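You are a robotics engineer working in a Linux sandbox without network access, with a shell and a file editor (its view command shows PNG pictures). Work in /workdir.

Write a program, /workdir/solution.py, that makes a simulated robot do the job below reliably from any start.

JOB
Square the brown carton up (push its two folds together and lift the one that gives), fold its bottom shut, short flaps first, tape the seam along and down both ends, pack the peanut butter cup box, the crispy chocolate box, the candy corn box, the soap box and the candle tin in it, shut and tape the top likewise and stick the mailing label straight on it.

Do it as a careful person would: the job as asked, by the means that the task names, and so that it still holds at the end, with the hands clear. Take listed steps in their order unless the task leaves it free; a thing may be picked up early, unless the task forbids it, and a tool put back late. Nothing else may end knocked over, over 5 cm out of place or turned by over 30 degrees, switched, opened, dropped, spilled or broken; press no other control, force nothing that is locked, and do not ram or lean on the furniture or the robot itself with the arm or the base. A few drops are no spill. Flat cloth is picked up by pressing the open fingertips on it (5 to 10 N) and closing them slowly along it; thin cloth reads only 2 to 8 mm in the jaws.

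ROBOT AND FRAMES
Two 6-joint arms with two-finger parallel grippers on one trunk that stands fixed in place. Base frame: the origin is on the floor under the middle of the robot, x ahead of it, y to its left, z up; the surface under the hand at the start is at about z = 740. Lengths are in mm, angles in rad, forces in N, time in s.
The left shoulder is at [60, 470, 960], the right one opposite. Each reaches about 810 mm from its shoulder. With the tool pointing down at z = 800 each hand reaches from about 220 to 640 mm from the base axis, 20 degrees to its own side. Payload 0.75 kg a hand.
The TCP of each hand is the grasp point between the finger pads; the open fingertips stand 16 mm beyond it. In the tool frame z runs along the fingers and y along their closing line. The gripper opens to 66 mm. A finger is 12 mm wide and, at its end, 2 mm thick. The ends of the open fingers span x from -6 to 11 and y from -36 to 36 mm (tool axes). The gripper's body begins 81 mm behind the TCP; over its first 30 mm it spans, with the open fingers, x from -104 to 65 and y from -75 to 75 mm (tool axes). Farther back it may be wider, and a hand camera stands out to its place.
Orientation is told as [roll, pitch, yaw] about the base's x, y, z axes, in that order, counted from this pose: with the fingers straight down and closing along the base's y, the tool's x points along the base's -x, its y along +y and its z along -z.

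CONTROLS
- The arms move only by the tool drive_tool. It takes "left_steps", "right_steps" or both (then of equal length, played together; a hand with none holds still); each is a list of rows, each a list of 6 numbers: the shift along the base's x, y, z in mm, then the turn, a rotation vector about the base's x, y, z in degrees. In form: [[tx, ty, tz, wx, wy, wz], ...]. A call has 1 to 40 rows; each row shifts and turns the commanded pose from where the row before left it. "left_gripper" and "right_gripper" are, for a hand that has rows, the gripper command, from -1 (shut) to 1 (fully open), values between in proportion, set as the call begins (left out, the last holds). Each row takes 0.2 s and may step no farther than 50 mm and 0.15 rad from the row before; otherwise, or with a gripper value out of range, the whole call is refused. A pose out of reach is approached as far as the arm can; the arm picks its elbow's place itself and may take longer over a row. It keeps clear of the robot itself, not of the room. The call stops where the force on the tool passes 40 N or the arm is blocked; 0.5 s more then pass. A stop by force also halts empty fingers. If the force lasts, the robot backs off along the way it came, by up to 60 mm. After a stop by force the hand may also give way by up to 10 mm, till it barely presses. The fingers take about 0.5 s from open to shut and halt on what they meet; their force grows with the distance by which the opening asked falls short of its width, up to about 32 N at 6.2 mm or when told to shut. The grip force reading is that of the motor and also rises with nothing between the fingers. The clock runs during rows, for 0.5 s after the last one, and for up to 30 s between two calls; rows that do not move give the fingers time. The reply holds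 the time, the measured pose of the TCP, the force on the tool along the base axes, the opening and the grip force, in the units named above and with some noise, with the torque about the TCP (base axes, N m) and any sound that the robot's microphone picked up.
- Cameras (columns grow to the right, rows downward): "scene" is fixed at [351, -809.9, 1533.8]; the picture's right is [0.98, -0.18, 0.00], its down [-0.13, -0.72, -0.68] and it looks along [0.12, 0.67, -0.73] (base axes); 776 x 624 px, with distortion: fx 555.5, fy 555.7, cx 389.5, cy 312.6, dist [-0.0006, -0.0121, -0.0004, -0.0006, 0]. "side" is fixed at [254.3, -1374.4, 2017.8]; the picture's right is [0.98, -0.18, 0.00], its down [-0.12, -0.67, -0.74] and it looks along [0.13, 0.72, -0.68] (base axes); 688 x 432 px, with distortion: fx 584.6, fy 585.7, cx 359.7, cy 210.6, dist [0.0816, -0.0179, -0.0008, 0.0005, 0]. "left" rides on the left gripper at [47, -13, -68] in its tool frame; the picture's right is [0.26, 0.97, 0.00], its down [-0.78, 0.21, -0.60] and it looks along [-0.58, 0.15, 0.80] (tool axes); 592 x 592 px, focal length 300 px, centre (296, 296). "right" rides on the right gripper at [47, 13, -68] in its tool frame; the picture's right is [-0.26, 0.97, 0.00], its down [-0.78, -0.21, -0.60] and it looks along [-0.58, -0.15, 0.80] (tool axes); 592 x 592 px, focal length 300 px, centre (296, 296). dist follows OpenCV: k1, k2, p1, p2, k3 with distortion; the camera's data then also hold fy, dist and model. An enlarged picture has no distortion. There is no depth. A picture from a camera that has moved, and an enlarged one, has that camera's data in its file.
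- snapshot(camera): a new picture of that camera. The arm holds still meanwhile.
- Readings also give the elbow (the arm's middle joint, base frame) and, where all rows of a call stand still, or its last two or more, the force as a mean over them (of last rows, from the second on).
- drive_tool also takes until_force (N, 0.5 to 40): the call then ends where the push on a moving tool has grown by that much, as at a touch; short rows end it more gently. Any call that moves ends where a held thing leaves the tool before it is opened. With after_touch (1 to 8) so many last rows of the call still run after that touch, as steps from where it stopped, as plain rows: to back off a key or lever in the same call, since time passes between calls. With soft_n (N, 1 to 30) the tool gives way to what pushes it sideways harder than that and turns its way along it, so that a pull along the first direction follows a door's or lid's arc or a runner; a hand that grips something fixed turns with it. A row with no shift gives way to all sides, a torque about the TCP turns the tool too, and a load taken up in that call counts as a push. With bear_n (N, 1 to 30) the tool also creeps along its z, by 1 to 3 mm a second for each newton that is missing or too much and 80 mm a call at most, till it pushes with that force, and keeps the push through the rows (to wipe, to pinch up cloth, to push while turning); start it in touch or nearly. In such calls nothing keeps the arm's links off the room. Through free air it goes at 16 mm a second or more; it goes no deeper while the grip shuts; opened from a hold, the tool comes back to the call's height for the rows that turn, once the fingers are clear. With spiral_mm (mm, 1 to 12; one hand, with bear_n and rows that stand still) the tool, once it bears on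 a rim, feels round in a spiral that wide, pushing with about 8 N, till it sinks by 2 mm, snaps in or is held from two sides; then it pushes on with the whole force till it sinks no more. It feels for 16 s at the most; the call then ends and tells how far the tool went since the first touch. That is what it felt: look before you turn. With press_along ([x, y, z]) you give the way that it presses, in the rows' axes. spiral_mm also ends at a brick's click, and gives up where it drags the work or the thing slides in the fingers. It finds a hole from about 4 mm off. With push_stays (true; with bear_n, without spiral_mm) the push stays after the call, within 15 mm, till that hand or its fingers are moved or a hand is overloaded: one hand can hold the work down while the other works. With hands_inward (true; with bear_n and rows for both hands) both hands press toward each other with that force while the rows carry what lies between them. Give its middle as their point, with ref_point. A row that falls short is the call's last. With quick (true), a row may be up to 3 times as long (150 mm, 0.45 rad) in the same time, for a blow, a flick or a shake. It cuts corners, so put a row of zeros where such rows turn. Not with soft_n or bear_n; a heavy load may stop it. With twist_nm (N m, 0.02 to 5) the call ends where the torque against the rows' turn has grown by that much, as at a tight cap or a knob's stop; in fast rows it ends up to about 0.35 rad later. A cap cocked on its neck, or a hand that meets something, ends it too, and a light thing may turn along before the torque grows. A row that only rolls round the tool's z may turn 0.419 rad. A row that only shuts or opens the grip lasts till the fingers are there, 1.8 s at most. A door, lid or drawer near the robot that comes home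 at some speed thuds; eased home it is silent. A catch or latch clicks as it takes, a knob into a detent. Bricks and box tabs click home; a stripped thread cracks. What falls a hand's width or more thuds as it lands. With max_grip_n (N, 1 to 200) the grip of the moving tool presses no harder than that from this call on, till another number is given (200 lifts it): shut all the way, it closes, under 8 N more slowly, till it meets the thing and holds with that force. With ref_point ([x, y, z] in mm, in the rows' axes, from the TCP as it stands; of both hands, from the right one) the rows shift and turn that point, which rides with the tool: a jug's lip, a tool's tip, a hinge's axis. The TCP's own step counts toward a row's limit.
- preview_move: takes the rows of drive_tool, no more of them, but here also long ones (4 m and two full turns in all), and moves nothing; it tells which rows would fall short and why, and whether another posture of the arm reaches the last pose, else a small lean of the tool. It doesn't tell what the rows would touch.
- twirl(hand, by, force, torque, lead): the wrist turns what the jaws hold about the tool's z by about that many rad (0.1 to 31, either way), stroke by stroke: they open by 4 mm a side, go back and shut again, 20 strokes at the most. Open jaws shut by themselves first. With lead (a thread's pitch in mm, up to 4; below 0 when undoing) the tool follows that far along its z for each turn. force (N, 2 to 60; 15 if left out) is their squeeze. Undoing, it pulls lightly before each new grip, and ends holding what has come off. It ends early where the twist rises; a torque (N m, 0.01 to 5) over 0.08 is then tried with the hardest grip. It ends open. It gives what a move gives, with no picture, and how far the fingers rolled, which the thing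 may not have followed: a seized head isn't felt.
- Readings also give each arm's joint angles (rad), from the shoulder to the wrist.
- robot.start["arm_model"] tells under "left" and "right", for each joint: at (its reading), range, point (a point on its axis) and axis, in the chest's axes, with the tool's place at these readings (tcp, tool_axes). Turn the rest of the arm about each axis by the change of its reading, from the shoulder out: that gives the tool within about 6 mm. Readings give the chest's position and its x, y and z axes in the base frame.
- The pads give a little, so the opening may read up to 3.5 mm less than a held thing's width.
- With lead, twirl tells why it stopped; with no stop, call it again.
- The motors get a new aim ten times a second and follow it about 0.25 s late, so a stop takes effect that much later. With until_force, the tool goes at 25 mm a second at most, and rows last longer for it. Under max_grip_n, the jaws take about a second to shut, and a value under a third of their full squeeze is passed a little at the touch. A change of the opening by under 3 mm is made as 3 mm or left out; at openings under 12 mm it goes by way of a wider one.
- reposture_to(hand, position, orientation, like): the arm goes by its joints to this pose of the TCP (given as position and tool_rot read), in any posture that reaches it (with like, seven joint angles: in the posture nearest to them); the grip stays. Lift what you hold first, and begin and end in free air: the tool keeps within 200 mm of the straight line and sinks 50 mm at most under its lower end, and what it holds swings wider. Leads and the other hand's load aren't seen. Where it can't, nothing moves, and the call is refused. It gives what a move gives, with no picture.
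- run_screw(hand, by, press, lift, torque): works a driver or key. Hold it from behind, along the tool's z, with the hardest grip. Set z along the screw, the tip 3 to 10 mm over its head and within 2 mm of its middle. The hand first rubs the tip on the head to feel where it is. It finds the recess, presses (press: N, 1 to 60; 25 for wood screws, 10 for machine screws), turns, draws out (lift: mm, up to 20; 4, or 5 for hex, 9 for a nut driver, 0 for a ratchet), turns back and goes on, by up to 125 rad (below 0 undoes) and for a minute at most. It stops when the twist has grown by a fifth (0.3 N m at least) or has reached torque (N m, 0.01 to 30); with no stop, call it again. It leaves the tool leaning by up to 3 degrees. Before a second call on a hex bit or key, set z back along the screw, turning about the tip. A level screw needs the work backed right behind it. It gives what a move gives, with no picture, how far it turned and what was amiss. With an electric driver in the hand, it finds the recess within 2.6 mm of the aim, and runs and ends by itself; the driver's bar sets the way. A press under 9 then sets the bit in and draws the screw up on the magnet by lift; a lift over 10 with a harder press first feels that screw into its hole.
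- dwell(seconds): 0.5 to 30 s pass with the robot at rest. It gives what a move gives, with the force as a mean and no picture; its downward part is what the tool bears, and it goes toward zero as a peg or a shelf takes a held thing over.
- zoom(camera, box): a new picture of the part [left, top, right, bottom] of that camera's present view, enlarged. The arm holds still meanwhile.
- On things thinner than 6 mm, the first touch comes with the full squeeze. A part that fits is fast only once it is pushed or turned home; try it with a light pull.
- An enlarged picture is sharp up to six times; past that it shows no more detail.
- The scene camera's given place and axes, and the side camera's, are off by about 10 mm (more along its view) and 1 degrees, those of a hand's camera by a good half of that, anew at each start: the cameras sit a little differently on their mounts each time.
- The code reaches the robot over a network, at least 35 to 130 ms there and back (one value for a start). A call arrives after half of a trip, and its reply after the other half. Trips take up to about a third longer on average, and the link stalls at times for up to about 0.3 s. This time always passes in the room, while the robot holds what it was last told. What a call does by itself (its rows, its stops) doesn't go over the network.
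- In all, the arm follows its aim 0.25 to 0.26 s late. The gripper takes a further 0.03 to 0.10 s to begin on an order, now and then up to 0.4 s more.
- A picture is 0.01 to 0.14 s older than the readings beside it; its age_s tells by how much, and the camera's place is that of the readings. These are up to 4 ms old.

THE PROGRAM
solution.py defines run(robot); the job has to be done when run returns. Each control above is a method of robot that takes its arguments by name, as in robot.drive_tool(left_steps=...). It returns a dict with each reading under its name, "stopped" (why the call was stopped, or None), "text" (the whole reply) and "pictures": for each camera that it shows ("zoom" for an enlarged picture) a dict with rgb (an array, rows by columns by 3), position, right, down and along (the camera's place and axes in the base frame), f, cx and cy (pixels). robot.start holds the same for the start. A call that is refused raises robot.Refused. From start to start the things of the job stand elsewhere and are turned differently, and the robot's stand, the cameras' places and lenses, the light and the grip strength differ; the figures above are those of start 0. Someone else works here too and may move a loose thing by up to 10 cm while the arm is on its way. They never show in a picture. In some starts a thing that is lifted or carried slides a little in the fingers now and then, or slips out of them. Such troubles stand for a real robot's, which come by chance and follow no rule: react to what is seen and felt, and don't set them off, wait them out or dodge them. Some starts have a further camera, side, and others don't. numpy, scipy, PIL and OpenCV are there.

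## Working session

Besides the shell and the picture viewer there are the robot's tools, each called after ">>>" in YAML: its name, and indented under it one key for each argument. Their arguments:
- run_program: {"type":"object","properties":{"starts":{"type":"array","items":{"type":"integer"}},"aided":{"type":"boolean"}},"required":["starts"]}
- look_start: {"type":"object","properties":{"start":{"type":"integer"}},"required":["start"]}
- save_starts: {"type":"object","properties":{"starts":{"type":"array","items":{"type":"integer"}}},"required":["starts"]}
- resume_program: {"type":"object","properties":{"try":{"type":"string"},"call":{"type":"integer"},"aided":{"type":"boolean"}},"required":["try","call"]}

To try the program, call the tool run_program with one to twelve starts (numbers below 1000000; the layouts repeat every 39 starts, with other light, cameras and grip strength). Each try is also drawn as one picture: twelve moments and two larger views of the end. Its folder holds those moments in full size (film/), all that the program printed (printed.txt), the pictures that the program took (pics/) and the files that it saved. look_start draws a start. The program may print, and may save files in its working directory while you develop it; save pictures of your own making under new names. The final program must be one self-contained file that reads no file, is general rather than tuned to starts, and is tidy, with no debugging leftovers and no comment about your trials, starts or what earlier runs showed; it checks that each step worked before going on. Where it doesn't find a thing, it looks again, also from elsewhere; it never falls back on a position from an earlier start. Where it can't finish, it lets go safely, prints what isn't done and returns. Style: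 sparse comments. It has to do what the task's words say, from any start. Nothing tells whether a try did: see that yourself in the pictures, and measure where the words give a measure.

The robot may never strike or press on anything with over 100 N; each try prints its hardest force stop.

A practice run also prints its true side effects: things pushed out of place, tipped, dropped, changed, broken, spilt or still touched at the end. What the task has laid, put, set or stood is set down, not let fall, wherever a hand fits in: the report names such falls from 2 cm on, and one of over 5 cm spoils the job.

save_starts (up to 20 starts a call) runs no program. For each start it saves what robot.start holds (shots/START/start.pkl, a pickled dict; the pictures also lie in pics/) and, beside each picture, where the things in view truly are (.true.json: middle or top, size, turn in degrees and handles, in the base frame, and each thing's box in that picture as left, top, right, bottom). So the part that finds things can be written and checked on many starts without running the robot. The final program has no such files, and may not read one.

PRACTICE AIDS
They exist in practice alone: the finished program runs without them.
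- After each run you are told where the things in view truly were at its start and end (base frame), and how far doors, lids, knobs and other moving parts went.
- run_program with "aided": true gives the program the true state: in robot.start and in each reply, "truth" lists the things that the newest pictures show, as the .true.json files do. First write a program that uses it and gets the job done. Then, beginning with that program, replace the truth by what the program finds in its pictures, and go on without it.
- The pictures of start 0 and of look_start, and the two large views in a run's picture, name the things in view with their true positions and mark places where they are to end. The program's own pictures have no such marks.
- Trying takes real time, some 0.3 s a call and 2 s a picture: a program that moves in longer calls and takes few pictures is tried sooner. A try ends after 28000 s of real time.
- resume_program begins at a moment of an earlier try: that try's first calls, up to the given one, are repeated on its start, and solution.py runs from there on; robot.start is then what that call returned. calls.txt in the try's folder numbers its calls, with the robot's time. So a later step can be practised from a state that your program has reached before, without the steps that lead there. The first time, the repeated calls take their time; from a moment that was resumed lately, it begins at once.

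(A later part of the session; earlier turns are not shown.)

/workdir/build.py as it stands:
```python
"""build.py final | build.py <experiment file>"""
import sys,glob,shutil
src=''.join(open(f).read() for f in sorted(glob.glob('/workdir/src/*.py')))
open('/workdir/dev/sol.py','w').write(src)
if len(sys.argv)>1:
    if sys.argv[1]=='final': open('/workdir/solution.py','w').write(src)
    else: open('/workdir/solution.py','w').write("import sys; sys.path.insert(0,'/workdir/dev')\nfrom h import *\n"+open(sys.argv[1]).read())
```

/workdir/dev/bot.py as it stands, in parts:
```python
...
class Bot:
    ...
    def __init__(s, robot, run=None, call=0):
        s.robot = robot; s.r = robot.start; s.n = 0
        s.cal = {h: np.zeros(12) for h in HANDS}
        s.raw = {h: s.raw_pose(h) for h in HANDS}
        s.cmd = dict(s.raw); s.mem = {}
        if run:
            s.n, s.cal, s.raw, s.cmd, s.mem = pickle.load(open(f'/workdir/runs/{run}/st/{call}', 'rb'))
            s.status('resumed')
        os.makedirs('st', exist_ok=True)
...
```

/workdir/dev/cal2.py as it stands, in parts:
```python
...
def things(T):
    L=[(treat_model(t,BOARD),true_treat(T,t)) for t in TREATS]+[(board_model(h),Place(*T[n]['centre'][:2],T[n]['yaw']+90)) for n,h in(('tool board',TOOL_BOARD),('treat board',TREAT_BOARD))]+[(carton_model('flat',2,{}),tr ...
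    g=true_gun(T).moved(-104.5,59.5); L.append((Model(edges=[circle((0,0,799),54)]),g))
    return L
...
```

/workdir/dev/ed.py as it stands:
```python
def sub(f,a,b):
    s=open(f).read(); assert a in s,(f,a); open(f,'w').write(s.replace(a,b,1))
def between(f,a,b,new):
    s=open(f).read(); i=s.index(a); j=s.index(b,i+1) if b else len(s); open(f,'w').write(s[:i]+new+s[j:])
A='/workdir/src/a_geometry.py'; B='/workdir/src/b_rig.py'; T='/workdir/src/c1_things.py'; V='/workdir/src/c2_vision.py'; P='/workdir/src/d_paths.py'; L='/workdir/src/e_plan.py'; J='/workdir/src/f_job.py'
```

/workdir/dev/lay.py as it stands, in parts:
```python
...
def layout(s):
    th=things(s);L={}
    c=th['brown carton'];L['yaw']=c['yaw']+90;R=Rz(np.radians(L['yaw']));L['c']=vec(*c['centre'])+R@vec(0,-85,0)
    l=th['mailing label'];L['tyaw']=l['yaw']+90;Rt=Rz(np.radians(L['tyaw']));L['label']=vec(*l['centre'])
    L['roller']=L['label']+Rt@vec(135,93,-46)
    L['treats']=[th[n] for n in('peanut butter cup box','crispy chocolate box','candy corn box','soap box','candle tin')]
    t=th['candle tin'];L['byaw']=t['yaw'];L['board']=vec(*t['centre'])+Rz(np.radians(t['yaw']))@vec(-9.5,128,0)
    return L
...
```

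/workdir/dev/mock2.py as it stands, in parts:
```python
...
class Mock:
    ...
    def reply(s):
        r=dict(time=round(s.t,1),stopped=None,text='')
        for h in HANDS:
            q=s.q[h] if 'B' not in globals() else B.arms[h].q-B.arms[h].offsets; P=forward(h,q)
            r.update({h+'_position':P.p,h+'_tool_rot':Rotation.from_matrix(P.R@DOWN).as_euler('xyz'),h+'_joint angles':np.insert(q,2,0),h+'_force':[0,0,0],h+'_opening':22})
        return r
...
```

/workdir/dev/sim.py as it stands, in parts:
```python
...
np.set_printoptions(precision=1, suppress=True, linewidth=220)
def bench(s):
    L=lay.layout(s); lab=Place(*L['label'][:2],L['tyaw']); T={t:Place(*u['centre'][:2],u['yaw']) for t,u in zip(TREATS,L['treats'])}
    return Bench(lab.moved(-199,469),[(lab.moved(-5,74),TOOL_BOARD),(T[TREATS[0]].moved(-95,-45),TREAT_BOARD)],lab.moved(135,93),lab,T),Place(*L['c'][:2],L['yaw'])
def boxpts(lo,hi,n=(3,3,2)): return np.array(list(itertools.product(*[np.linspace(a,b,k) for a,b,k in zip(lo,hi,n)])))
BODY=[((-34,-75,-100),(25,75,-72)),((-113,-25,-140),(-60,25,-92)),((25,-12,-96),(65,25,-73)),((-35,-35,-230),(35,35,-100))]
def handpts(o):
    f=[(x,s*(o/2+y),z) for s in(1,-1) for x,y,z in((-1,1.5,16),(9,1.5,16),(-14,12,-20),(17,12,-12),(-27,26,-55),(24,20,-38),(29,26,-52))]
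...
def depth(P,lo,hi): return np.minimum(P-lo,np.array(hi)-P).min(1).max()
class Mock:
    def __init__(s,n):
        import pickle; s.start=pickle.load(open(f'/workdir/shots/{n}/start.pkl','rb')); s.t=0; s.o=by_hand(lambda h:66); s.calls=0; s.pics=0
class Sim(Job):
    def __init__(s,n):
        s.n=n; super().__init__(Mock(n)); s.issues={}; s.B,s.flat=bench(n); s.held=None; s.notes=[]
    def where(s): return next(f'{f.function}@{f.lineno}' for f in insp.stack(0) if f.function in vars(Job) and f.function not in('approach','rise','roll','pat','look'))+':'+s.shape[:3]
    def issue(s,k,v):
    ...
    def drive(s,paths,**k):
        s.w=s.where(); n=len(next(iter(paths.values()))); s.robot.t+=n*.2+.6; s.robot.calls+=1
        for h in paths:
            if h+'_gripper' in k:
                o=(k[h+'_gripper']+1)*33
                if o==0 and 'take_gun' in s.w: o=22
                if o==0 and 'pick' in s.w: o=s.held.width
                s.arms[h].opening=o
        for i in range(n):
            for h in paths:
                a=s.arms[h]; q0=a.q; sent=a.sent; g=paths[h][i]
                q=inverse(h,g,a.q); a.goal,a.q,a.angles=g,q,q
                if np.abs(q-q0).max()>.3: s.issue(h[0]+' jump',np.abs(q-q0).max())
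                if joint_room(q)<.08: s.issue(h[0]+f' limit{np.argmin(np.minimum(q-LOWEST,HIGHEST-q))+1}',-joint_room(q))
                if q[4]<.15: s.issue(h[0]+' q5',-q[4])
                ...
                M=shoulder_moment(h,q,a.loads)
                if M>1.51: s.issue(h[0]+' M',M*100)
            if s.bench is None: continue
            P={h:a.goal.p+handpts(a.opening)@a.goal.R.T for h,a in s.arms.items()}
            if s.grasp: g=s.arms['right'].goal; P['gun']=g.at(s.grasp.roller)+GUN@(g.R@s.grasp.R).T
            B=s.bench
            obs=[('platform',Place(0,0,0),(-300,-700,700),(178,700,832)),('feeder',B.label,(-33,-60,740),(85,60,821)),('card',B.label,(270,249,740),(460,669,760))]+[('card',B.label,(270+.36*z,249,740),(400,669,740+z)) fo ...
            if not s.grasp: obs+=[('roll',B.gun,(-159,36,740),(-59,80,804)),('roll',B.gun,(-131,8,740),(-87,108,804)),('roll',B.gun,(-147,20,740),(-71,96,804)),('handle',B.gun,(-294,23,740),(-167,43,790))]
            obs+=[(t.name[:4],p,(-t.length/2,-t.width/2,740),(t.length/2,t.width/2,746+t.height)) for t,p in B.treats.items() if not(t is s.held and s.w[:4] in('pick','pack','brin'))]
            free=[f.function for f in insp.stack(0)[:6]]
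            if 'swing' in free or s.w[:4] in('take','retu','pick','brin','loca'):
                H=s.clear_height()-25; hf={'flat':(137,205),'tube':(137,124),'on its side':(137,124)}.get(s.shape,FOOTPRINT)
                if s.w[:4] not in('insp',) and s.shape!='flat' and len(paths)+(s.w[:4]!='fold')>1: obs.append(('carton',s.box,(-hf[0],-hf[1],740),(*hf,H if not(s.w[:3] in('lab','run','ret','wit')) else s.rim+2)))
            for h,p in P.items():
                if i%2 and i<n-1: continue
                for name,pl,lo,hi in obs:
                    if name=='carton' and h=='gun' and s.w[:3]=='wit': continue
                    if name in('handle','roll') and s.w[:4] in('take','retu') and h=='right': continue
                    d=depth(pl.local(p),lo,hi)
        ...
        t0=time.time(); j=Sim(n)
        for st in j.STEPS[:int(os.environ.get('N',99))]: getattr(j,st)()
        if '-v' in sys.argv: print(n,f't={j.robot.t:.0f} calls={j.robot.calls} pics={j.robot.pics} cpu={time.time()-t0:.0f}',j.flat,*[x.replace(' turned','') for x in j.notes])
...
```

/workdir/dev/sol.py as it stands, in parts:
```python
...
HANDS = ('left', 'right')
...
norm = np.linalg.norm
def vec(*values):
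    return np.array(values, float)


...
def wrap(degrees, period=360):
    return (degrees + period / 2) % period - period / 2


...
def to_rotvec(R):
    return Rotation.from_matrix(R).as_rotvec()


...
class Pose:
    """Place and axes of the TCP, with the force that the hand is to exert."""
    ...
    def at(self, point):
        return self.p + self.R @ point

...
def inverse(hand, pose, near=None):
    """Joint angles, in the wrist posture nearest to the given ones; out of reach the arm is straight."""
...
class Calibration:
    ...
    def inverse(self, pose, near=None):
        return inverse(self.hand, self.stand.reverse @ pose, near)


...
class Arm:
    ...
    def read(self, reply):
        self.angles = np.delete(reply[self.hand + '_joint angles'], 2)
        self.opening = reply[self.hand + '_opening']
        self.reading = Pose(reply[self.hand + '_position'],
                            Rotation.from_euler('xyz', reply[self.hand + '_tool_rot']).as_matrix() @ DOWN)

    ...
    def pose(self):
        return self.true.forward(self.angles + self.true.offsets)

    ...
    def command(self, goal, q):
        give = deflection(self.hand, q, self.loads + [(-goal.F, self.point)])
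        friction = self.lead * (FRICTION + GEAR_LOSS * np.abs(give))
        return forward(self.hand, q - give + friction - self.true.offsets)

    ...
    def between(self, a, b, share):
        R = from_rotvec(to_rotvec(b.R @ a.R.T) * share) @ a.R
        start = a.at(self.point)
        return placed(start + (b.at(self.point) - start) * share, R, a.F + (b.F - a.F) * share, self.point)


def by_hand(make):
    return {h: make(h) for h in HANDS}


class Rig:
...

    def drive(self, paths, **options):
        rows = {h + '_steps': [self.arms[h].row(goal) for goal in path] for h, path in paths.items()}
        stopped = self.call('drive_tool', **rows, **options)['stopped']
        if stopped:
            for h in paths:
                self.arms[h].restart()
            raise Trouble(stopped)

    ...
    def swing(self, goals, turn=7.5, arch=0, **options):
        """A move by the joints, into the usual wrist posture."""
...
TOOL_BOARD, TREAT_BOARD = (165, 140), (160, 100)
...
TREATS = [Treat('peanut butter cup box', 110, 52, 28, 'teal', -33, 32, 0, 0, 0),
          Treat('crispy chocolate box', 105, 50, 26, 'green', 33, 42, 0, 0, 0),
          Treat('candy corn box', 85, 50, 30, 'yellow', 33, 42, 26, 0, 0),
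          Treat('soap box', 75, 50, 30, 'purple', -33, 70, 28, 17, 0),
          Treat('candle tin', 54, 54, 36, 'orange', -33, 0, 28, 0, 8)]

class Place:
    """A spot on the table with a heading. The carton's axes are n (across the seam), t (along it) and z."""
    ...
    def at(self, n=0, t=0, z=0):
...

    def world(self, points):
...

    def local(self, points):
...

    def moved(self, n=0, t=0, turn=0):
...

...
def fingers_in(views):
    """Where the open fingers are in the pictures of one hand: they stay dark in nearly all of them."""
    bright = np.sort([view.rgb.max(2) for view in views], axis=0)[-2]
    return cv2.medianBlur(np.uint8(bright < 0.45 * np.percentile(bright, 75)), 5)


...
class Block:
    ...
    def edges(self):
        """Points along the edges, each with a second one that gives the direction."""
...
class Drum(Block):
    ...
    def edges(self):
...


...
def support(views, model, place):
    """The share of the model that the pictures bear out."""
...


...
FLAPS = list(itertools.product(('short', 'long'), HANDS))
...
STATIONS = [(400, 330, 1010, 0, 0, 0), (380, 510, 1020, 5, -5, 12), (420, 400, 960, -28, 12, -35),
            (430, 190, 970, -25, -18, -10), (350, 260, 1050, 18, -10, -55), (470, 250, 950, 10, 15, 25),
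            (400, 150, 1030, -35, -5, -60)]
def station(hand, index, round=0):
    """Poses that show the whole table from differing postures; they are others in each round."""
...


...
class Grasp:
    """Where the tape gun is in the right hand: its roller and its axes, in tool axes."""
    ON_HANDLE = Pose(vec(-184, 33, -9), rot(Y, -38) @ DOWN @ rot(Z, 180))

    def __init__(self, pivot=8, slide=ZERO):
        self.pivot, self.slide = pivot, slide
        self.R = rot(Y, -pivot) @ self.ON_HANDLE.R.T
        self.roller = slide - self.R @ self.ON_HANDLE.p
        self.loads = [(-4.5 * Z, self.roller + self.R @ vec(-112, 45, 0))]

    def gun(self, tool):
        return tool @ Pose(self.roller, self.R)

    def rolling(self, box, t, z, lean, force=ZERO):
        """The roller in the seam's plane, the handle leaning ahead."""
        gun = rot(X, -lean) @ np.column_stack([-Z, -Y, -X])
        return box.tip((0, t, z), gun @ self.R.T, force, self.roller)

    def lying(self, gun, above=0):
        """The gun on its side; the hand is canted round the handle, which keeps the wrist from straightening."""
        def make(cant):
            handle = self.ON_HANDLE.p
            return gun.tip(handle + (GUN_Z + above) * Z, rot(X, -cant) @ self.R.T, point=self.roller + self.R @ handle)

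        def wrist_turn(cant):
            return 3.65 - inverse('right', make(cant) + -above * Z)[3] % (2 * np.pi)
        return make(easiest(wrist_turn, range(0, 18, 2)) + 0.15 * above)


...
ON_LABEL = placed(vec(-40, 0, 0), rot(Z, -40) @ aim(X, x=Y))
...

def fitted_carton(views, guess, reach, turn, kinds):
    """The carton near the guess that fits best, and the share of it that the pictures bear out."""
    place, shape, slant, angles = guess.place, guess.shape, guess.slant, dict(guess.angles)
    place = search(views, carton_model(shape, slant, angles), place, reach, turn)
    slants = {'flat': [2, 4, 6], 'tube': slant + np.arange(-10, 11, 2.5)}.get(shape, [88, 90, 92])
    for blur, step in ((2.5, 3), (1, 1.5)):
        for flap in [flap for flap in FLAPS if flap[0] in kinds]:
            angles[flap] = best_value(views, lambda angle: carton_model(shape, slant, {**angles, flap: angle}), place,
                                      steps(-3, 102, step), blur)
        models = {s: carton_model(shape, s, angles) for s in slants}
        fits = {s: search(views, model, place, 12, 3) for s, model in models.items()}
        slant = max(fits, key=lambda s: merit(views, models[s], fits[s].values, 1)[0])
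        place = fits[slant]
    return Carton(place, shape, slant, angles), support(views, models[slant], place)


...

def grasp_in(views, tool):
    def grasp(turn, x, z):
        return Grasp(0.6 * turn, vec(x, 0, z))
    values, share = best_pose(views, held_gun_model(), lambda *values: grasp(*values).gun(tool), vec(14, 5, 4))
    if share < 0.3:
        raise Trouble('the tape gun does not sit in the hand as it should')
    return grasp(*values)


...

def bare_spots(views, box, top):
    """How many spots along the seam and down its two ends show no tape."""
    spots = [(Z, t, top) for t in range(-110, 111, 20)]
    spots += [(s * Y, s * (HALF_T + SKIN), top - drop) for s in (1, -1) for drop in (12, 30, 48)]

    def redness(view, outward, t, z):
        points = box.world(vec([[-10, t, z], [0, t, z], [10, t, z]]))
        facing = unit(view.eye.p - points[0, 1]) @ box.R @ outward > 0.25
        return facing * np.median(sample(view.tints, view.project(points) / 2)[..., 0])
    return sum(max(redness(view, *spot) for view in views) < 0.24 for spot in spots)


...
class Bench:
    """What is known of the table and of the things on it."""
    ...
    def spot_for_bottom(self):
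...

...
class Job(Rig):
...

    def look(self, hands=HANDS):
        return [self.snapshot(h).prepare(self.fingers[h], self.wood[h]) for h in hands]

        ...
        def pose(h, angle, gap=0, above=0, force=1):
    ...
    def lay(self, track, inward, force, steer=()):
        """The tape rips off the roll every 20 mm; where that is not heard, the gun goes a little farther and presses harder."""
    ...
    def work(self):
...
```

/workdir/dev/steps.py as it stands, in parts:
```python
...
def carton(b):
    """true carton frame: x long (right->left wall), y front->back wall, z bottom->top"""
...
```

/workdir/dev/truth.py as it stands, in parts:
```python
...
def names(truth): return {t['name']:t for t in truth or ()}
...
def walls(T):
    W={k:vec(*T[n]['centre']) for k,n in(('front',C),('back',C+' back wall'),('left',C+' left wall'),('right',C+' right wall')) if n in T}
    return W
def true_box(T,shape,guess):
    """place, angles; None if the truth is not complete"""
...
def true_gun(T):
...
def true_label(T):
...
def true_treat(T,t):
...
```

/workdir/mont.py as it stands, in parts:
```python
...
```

```bash
cd /workdir && df -h . | tail -1; du -sh runs runs/099_start22 runs/099_start22/{pics,st,vw}; ls runs/099_start22/pics | head -12; head -30 runs/099_start22/calls.txt | cut -c1-150; cat sh.sh last.sh
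```

```text
/dev/vda        252G  3.5G   78G   5% /
1.7G	runs
000_left.json
000_left.png
000_right.json
000_right.png
000_scene.json
000_scene.png
000_side.json
000_side.png
004_left.json
004_left.png
005_right.json
005_right.png
1 1.2 s reposture_to
2 2.8 s reposture_to
3 3.7 s drive_tool
4 3.8 s snapshot
5 4.0 s snapshot
6 7.2 s drive_tool
7 7.4 s snapshot
8 7.5 s snapshot
9 10.6 s drive_tool
10 10.7 s snapshot
11 10.9 s snapshot
12 13.3 s drive_tool
13 13.5 s snapshot
14 13.7 s snapshot
15 16.9 s drive_tool
16 17.1 s snapshot
17 17.2 s snapshot
18 21.5 s drive_tool
19 21.6 s snapshot
20 21.8 s snapshot
21 25.9 s drive_tool
22 29.1 s drive_tool
23 29.3 s snapshot
24 29.4 s snapshot
25 29.6 s zoom
26 34.8 s drive_tool
27 36.2 s drive_tool
28 37.2 s drive_tool
29 38.5 s drive_tool
30 43.6 s drive_tool
#!/bin/bash
# show last run: log + montage of peeks
D=$(/workdir/last.sh); echo $D; cut -c1-${W:-260} $D/log.txt | tail -${N:-60}; grep -v "^truly" $D/printed.txt | tail -8 | cut -c1-300
python3 -c "import cv2,numpy;cv2.imwrite(\"/workdir/v/a.png\",numpy.zeros((8,8,3)))" 2>/dev/null; F=$(ls $D/p[0-9]*.png 2>/dev/null); [ -n "$F" ] && python3 /workdir/mont.py /workdir/v/a.png ${1:-4} ${2:-400} $F
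#!/bin/bash
ls -d /workdir/runs/* | sort -t/ -k4 -n | tail -${1:-1} | head -1
```

```bash
cd /workdir && mv dev/h.py dev/h_old.py && cat > dev/h.py <<'E'
"""harness: the real Job with logs; with aided runs also errors against the truth"""
import sys,os,pickle,time,traceback
from sol import *
import sol
from truth import *
np.set_printoptions(precision=1, suppress=True, linewidth=220)
LOG=open('log.txt','a')
def log(*a): print(*a,file=LOG,flush=True)
sol.print=lambda *a: (log('  PRINT',*a),print(*a))
NOW=[None]
def rigid(A,B):
    a,b=A@(1,1j),B@(1,1j); r=((b-b.mean())*(a-a.mean()).conj()).sum(); r/=abs(r); t=b.mean()-r*a.mean()
    return Place(t.real,t.imag,np.degrees(np.angle(r)))
def carry(F,p): return Place(*F.world(p.c)[:2],p.yaw+F.yaw)
def wrapped(name,after):
    f=getattr(sol,name)
    def g(*a,**k):
        r=f(*a,**k); after(r,*a); return r
    setattr(sol,name,g)
def _found(p,views,model,guess,reach,turn,name,*a):
    s=NOW[0]
    if not s.bench: return
    T=s.seen; t=next((t for t in TREATS if t.name==name),None)
    q=true_treat(T,t) if t else true_gun(T) if name=='tape gun' else true_label(T)
    e=''
    if q and s.F: q=carry(s.F,q); d=q.local(p.c)[:2]; y=wrap(p.yaw-q.yaw,180)*(name!='candle tin'); e=f'err{d} {y:.1f}' if norm(d)>3.5 or abs(y)>2 or 'label' in name else ''
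    sup=support(views,model,p); mv=norm(p.c-guess.c)
    if e or mv>6 or sup<0.55 or s.verbose: log(f'  [{s.count}] {name[:9]} moved{guess.local(p.c)[:2]} {wrap(p.yaw-guess.yaw,180):.0f} s{sup:.2f}',e)
wrapped('found',_found)
wrapped('grasp_in',lambda g,*a: log(f'  grasp {g.pivot:.1f} {g.slide}'))
wrapped('hold_in',lambda h,*a: log('  hold',h.p-ON_LABEL.p,f'{np.degrees(to_rotvec(h.R@ON_LABEL.R.T))}'))
wrapped('bare_spots',lambda n,*a: log('  bare',n))
wrapped('fitted_carton',lambda r,*a: setattr(NOW[0],'share',max(r[1],NOW[0].share)))
class Stop(Exception): pass
class Watch(Job):
    verbose=False; until=None; F=None; share=0; peeks=False
    def __init__(s,robot,run=None,call=0):
        os.makedirs('st',exist_ok=True); os.makedirs('vw',exist_ok=True); s.count=call; s.seen={}; s.all={}; s.time=0; s.sounds=[]; NOW[0]=s
        if run: s.__dict__.update(pickle.load(open(f'/workdir/runs/{run}/st/{call}','rb'))); s.robot=robot
        else:
            Job.__init__(s,robot); s.cams={c:{**{k:v for k,v in p.items() if k!='rgb'},'shape':p['rgb'].shape} for c,p in robot.start['pictures'].items()}
        s.reply=robot.start
    def save(s): pickle.dump({k:v for k,v in s.__dict__.items() if k not in('robot','reply','until','verbose','peeks')},open(f'st/{s.count}','wb'))
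    def drive(s,paths,**k):
        try: Job.drive(s,paths,**k)
        finally:
            with open('rec.pkl','ab') as f:
                fr=[x for x in traceback.extract_stack() if x.filename.endswith('sol.py') and x.name in vars(Job)]
                for h in paths:
                    a=s.arms[h]; g=paths[h][-1]
                    pickle.dump(dict(n=s.count,h=h,q=a.angles,tip=a.tip,goal=g.at(a.point),F=g.F,R=a.pose.R,GR=g.R,force=s.reply.get(h+'_force'),opening=a.opening,trim=a.trim,heard=s.reply.get('heard'),
                        box=s.box and s.box.values,where='/'.join(x.name for x in fr[-2:]),line=fr[-1].lineno if fr else 0,t=s.time),f)
    def call(s,control,**k):
        r=Job.call(s,control,**k); s.count+=1
        if control!='snapshot': s.reply=r; s.time=r['time']; s.seen={}
        s.seen.update(names(r.get('truth'))); s.all.update(s.seen); s.truth=r.get('truth')
        if r.get('stopped'): log('  STOP',s.count,'/'.join(x.name for x in traceback.extract_stack() if x.name in vars(Job) and x.name[:4]!='work'),r['stopped'][:110])
        if r.get('heard'): s.sounds.append(f"{s.count}:{r['heard'].replace('rip','r').replace(', ','').replace('snap','S')}")
        return r
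    def snapshot(s,h):
        v=Job.snapshot(s,h); v.n=s.count
        pickle.dump(({k:x for k,x in v.__dict__.items() if k!='rgb'},s.truth,s.carton,s.expected,s.kinds),open(f'vw/{s.count:03d}','wb')); return v
    def inspect(s):
        s.share=0; e=s.expected; kinds=s.kinds
        try: V=Job.inspect(s)
        except Trouble: log('  unseen',f's{s.share:.2f}'); raise
        c=s.carton; T=s.seen
        if s.F is None and s.all:
            A=s.all; Q=[(true_treat(A,t),p) for t,p in s.bench.treats.items()]+[(true_label(A),s.bench.label),(true_box(A,'flat',None)[0],e.place)]
            Q=[(a.c[:2],b.c[:2]) for a,b in Q if a]; s.F=rigid(*map(np.array,zip(*Q))); log('  frame',s.F,'edge',s.bench.edge)
        o=f'  [{s.count}] {c.shape[:4]} {c.place.values} d{e.place.local(c.place.c)[:2]} {c.place.yaw-e.place.yaw:.0f} sl{c.slant:.0f} '+' '.join(f'{k[0][0]}{k[1][0].upper()}{c.angles[k]:.0f}' for k in FLAPS if k[0] in kinds)+f' s{s.share:.2f}'+'*'*(len(V)//2-1)
        try: r=s.F and true_box(T,c.shape,c.place)
        except Exception: r=None
        if r:
            q=carry(s.F,r[0]); d=q.local(c.place.c)[:2]; y=wrap(c.place.yaw-q.yaw,180); w=T.get(C+' left wall',{}).get('now',c.slant)
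            if norm(d)>3 or abs(y)>1.5 or min(abs(w-c.slant),abs(180-w-c.slant))>4: o+=f' ERR{d} {y:.1f} wall{w:.0f}'
            o+=''.join(f' TRUE {k[0][0]}{k[1][0].upper()}{v:.0f}' for k,v in r[1].items() if k[0] in kinds and abs(v-c.angles[k])>5 and not(k[0]=='long' and v>85))
        if norm(e.place.c-c.place.c)>2 or kinds or 'ERR' in o or s.share<.3 or s.verbose: log(o)
        return V
    def work_on(s,name,action):
        if s.until and s.until in name and not s.attempt: raise Stop
        s.save(); log(f'-- {name}{" #%d"%s.attempt*bool(s.attempt)} @{s.count} t={s.time:.0f}'); s.sounds=[]
        Job.work_on(s,name,action)
        if s.sounds: log('  heard',' '.join(s.sounds)[:500])
        if s.peeks: s.peek(name.replace(' ','_').replace("'",''))
    def let_go(s):
        s.status('let_go'); Job.let_go(s)
    def go(s,until=None):
        s.until=until
        try: r=s.work(); log('END',r or 'DONE',f'@{s.count} t={s.time:.0f}')
        except Stop: s.save(); log('END until',s.count)
        except Exception: log('END crash',traceback.format_exc()[-900:])
    def status(s,tag='',hands=HANDS):
        t=f'  [{s.count}] {tag}'
        for h in hands:
            a=s.arms[h]; t+=f' | {h[0]} {a.tip} e{-a.error} F{np.array(s.reply.get(h+"_force",0))} o{a.opening}'
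        log(t)
    def peek(s,tag='',cam='scene',at=(430,0,830),r=330):
        c=s.cams[cam]; P=(vec(*at)-c['position'])@np.column_stack([c['right'],c['down'],c['along']]); u=P[:2]/P[2]*c['f']+(c['cx'],c['cy']); k=r*c['f']/norm(P); H,W=c['shape'][:2]
        box=[int(max(0,u[0]-k)),int(max(0,u[1]-k*.8)),int(min(W,u[0]+k)),int(min(H,u[1]+k*.8))]
        r=s.robot.zoom(camera=cam,box=box); s.count+=1
        cv2.imwrite(f'p{s.count:03d}_{tag}.png',r['pictures']['zoom']['rgb'][:,:,::-1]); s.seen.update(names(r.get('truth')))
E
cat > exp/full.py <<'E'
def run(robot):
    Watch(robot).go()
E
cat > dev/rec.py <<'E'
"""rec.py RUN first last [l|r]: tip and error in the carton's axes"""
import sys,pickle; sys.path.insert(0,'/workdir/dev')
from sol import *
import glob
np.set_printoptions(precision=1, suppress=True, linewidth=220)
def load(run):
    f=open(glob.glob(f'/workdir/runs/{run}/rec.pkl')[0],'rb'); R=[]
    while True:
        try: R.append(pickle.load(f))
        except EOFError: return R
if __name__=='__main__':
    lo,hi=map(int,sys.argv[2:4])
    for r in load(sys.argv[1]):
        if lo<=r['n']<=hi and r['h'][0] in (sys.argv[4:] or 'lr'):
            b=Place(*r['box']); I=lambda v:np.round(v).astype(int)
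            print(r['n'],r['h'][0],r['where'].split('/')[-1],I(b.local(r['goal'])),'e',(r['tip']-r['goal'])@b.R,'r%.0f'%np.degrees(norm(to_rotvec(r['R']@r['GR'].T))),'F',I(r['F']@b.R),'read',I(np.array(r['force'])@b.R),'o%.0f'%r['opening'],r['heard'] or '')
E
cat > /tmp/e.py <<'E'
from ed import *
S='/workdir/dev/sim.py'
between(S,'def bench','def boxpts','''def bench(s):
    L=lay.layout(s); lab=Place(*L['label'][:2],L['tyaw']); T={t:Place(*u['centre'][:2],u['yaw']) for t,u in zip(TREATS,L['treats'])}
    return Bench(Place(edge(s),0,0),[(lab.moved(-5,74),TOOL_BOARD),(T[TREATS[0]].moved(-95,-45),TREAT_BOARD)],lab.moved(135,93),lab,T),Place(*L['c'][:2],L['yaw'])
def edge(s):
    import json; return json.load(open('/workdir/dev/edges.json'))[str(s)]
''')
between(S,'    def look(s','    def drive','''    def look(s,hands=HANDS): s.robot.pics+=len(hands); return [type('V',(),dict(tool=None))]*2
    def reposture(s,h,goal,near=None): a=s.arms[h]; a.goal=goal; a.q=a.angles=inverse(h,goal,near); a.sent=a.command(goal,a.q)
    def survey(s):
        for h in HANDS: s.reposture(h,station(h,0))
        for i in range(len(STATIONS)): s.swing(by_hand(lambda h:station(h,i,int(os.environ.get('ROUND',0)))))
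        s.bench=s.B; s.carton=s.expected=s.carton._replace(place=s.flat); s.gun_home,s.spot=s.bench.gun,s.bench.spot_for_bottom(); s.inspect()
    def inspect(s):
        f=insp.stack(0)[1].function
        if f in('twist','slide_flat','tip_over','tip_up'): s.notes.append(f[:5]+str(s.expected.place))
        return Job.inspect(s)
    def pick(s,t,l): s.target=t; Job.pick(s,t,l)
    def work_on(s,n,a): a()
    heard=property(lambda s:'snap'+'rip'*20,lambda s,v:None)
''')
sub(S,"class Mock:","""sol.carton_in=lambda v,e,b,k:e; sol.found=lambda v,m,g,*a:g; sol.grasp_in=lambda *a:Grasp(10,vec(5,0,4)); sol.hold_in=lambda *a:Pose(ON_LABEL.p-(8,6,0),ON_LABEL.R); sol.bare_spots=lambda *a:0; sol.print=lambda *a:0
class Mock:""")
s=open(S).read()
s=s.replace("s.held=None; s.notes","s.target=None; s.notes").replace("o=s.held.width","o=s.target.width").replace("t is s.held and s.w[:4] in('pick','pack','brin')","t is s.target and s.w[:4] in('pick','pack','put_')").replace("s.shape","s.carton.shape").replace("'brin','loca'","'put_','seek'").replace("'roll','pat','look')","'roll','pat','look','lay','face_wall')")
s=s.replace("        for st in j.STEPS[:int(os.environ.get('N',99))]: getattr(j,st)()","        assert not j.work()")
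open(S,'w').write(s)
E
./py /tmp/e.py; python3 build.py; cat > /tmp/s.py <<'E'
import json,lay
for s in range(39):
    th=lay.things(s); L=lay.layout(s)
    print(s,[k for k in th if 'table' in k or 'bench' in k],round(L['label'][0]),round(L['c'][0]),round(L['board'][0]),end=' | ')
E
./py /tmp/s.py; ./py dev/tsurvey.py 100_start{0,3,6,8,13,18,20,40,43} 2>&1 | tail -3 | cut -c1-200
```

```text
0 [] 465 445 517 | 1 [] 441 417 505 | 2 [] 490 424 390 | 3 [] 482 450 597 | 4 [] 414 389 494 | 5 [] 414 395 426 | 6 [] 503 479 574 | 7 [] 452 422 435 | 8 [] 418 346 534 | 9 [] 502 411 521 | 10 [] 477 394 477 | 11 [] 449 488 506 | 12 [] 399 389 530 | 13 [] 476 456 608 | 14 [] 462 400 464 | 15 [] 474 423 516 | 16 [] 464 439 512 | 17 [] 414 389 568 | 18 [] 466 419 621 | 19 [] 454 329 568 | 20 [] 452 469 418 | 21 [] 407 387 541 | 22 [] 433 394 431 | 23 [] 465 462 496 | 24 [] 464 439 520 | 25 [] 444 412 550 | 26 [] 407 442 477 | 27 [] 479 430 563 | 28 [] 435 372 449 | 29 [] 464 439 527 | 30 [] 464 439 463 | 31 [] 458 432 563 | 32 [] 424 435 459 | 33 [] 400 400 472 | 34 [] 448 399 525 | 35 [] 514 489 502 | 36 [] 414 389 489 | 37 [] 414 389 509 | 38 [] 471 413 541 |     e=P["table's edge"]; lab=P['label'].moved(-199,469)
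      ~^^^^^^^^^^^^^^^^
KeyError: "table's edge"
```

```bash
cd /workdir && cat > /tmp/s.py <<'E'
import json,lay
json.dump({s:min((200,250,300),key=lambda e:abs(lay.layout(s)['label'][0]-214-e)) for s in range(39)},open('/workdir/dev/edges.json','w'))
E
./py /tmp/s.py; time ./py dev/sim.py 16 22 35 10 5 28 -v 2>&1 | cut -c1-260
```

```text
Traceback (most recent call last):
  File "/workdir/dev/sim.py", line 88, in <module>
    assert not j.work()
               ~~~~~~^^
  File "/workdir/dev/sol.py", line 1811, in work
    self.work_on(name, action)
    ~~~~~~~~~~~~^^^^^^^^^^^^^^
  File "/workdir/dev/sim.py", line 41, in work_on
    def work_on(s,n,a): a()
                        ~^^
  File "/workdir/dev/sol.py", line 1632, in tape
    self.return_gun()
    ~~~~~~~~~~~~~~~^^
  File "/workdir/dev/sol.py", line 1555, in return_gun
    way += [(t + 20, top + 40, 25), (0, top + 50, 20), (-110, top + 50, 10)] * (t > -110)
           ~~~~~~~~~~~~~~~~~~~~~~~~~~~~~~~~~~~~~~~~~~~~~~~~~~~~~~~~~~~~~~~~~~^~~~~~~~~~~~
TypeError: can't multiply sequence by non-int of type 'numpy.bool'
real	0m3.246s
user	0m3.330s
sys	0m0.039s
```

```bash
cd /workdir && cat > /tmp/e.py <<'E'
from ed import *
sub(J,'''            way += [(t + 20, top + 40, 25), (0, top + 50, 20), (-110, top + 50, 10)] * (t > -110)
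''','''            if t > -110:
                way += [(t + 20, top + 40, 25), (0, top + 50, 20), (-110, top + 50, 10)]
''')
E
./py /tmp/e.py; python3 build.py exp/full.py; time ./py dev/sim.py 16 22 35 10 5 28 -v 2>&1 | cut -c1-260
```

```text
16 t=873 calls=376 pics=72 cpu=7 (439.0, -10.0) turned 0.0 slide(421.4, -3.3) -1.2 tip_u(385.0, 0.0) 0.0 twist(389.7, -34.4) 57.0 twist(385.0, 0.0) 0.0 tip_o(425.0, 18.3) 0.0 tip_u(370.3, 18.3) 2.1 twist(391.0, -32.0) 56.5
22 t=876 calls=375 pics=72 cpu=7 (393.5, 32.4) turned -30.0 slide(425.0, 43.7) 0.6 tip_u(385.0, 0.0) 0.0 twist(374.9, -23.4) 58.9 twist(385.0, 0.0) 0.0 tip_o(425.0, 18.3) 0.0 tip_u(370.3, 18.3) 2.1 twist(376.6, -23.2) 58.0
35 t=881 calls=375 pics=72 cpu=7 (489.0, 90.0) turned 0.0 slide(425.0, 90.0) 0.0 tip_u(385.0, 0.0) 0.0 twist(377.0, -7.8) 59.4 twist(385.0, 0.0) 0.0 tip_o(425.0, 28.5) 0.0 tip_u(381.3, 28.5) 1.5 twist(378.7, -11.4) 59.3
10 t=887 calls=376 pics=72 cpu=7 (393.6, -31.7) turned -5.0 slide(418.1, -25.9) 13.2 tip_u(385.0, 0.0) 0.0 twist(389.7, -34.4) 57.0 twist(385.0, 0.0) 0.0 tip_o(425.0, 17.9) 0.0 tip_u(370.1, 17.9) 2.3 twist(391.4, -32.4) 56.4
5 t=873 calls=375 pics=72 cpu=7 (395.0, 82.9) turned 15.0 slide(425.5, 84.9) -0.0 tip_u(385.0, 0.0) 0.0 twist(350.7, -7.5) 62.0 twist(385.0, 0.0) 0.0 tip_o(425.0, 18.3) 0.0 tip_u(370.3, 18.3) 2.1 twist(372.9, -18.9) 58.8
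28 t=882 calls=375 pics=72 cpu=8 (371.6, 130.6) turned -7.0 slide(463.0, 144.9) 4.5 tip_u(382.8, 31.9) 2.0 twist(323.3, 31.8) 66.5 twist(382.8, 31.9) 2.0 tip_o(425.6, 35.5) 0.2 tip_u(381.9, 31.9) 2.0 twist(323.2, 32.2) 67.0
return_gun@1553:bot l hits carton 6 35:3.21 28:3.21 22:3.21 16:3.21 10:3.21 5:3.21
return_gun@1553:upr g hits platform 1 28:0.828
return_gun@1553:upr l hits carton 6 35:3.21 28:3.21 22:3.21 16:3.21 10:3.21 5:3.21
return_gun@1557:bot r reach 2 28:597 35:593
return_gun@1557:upr g hits platform 1 28:0.828
run_tape@1600:bot r M 2 28:154 35:151
run_tape@1600:bot r reach 1 28:594
run_tape@1600:upr r M 1 28:154
run_tape@1601:bot r M 1 28:153
run_tape@1601:bot r reach 1 28:592
run_tape@1601:upr r M 1 28:153
run_tape@1603:bot r M 1 28:154
run_tape@1603:bot r reach 2 28:605 35:599
run_tape@1603:upr r M 1 28:152
run_tape@1605:bot r M 2 28:154 35:152
run_tape@1605:bot r reach 6 28:609 35:603 22:594 5:594 16:593 10:593
run_tape@1605:upr r M 1 28:152
run_tape@1612:bot r reach 2 28:600 35:597
run_tape@1615:bot r M 1 28:152
run_tape@1615:bot r reach 2 28:599 35:596
run_tape@1615:upr g hits platform 1 28:-1
run_tape@1616:upr g hits platform 1 28:-1
run_tape@1617:upr g hits platform 1 28:-1
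run_tape@1618:bot r reach 2 28:593 35:591
run_tape@1620:bot r reach 1 28:590
run_tape@1621:bot r reach 1 28:591
slide_flat@1362:fla r q5 1 22:-0.0829
slide_flat@1364:fla r q5 1 22:-0.0606
slide_flat@1365:fla r q5 1 22:-0.0836
square_up@1394:fla r reach 1 28:600
square_up@1399:fla l hits cand 1 10:-0.631
square_up@1399:fla r limit2 1 28:-0.0686
square_up@1399:fla r reach 1 28:603
square_up@1401:fla r limit2 1 28:-0.0421
square_up@1401:fla r reach 1 28:620
square_up@1403:fla r limit2 1 28:-0.0498
square_up@1403:fla r reach 1 28:617
take_gun@1528:bot r hits carton 1 35:0.149
take_gun@1532:bot r hits carton 1 35:-2.54
take_gun@1546:bot r hits carton 1 35:0.149
tip_up@1416:tub l hits carton 1 10:1.15
withdraw@1302:upr g hits platform 1 28:0.828
withdraw@1303:upr g hits platform 1 28:0.828
real	0m43.143s
user	0m42.422s
sys	0m0.207s
```

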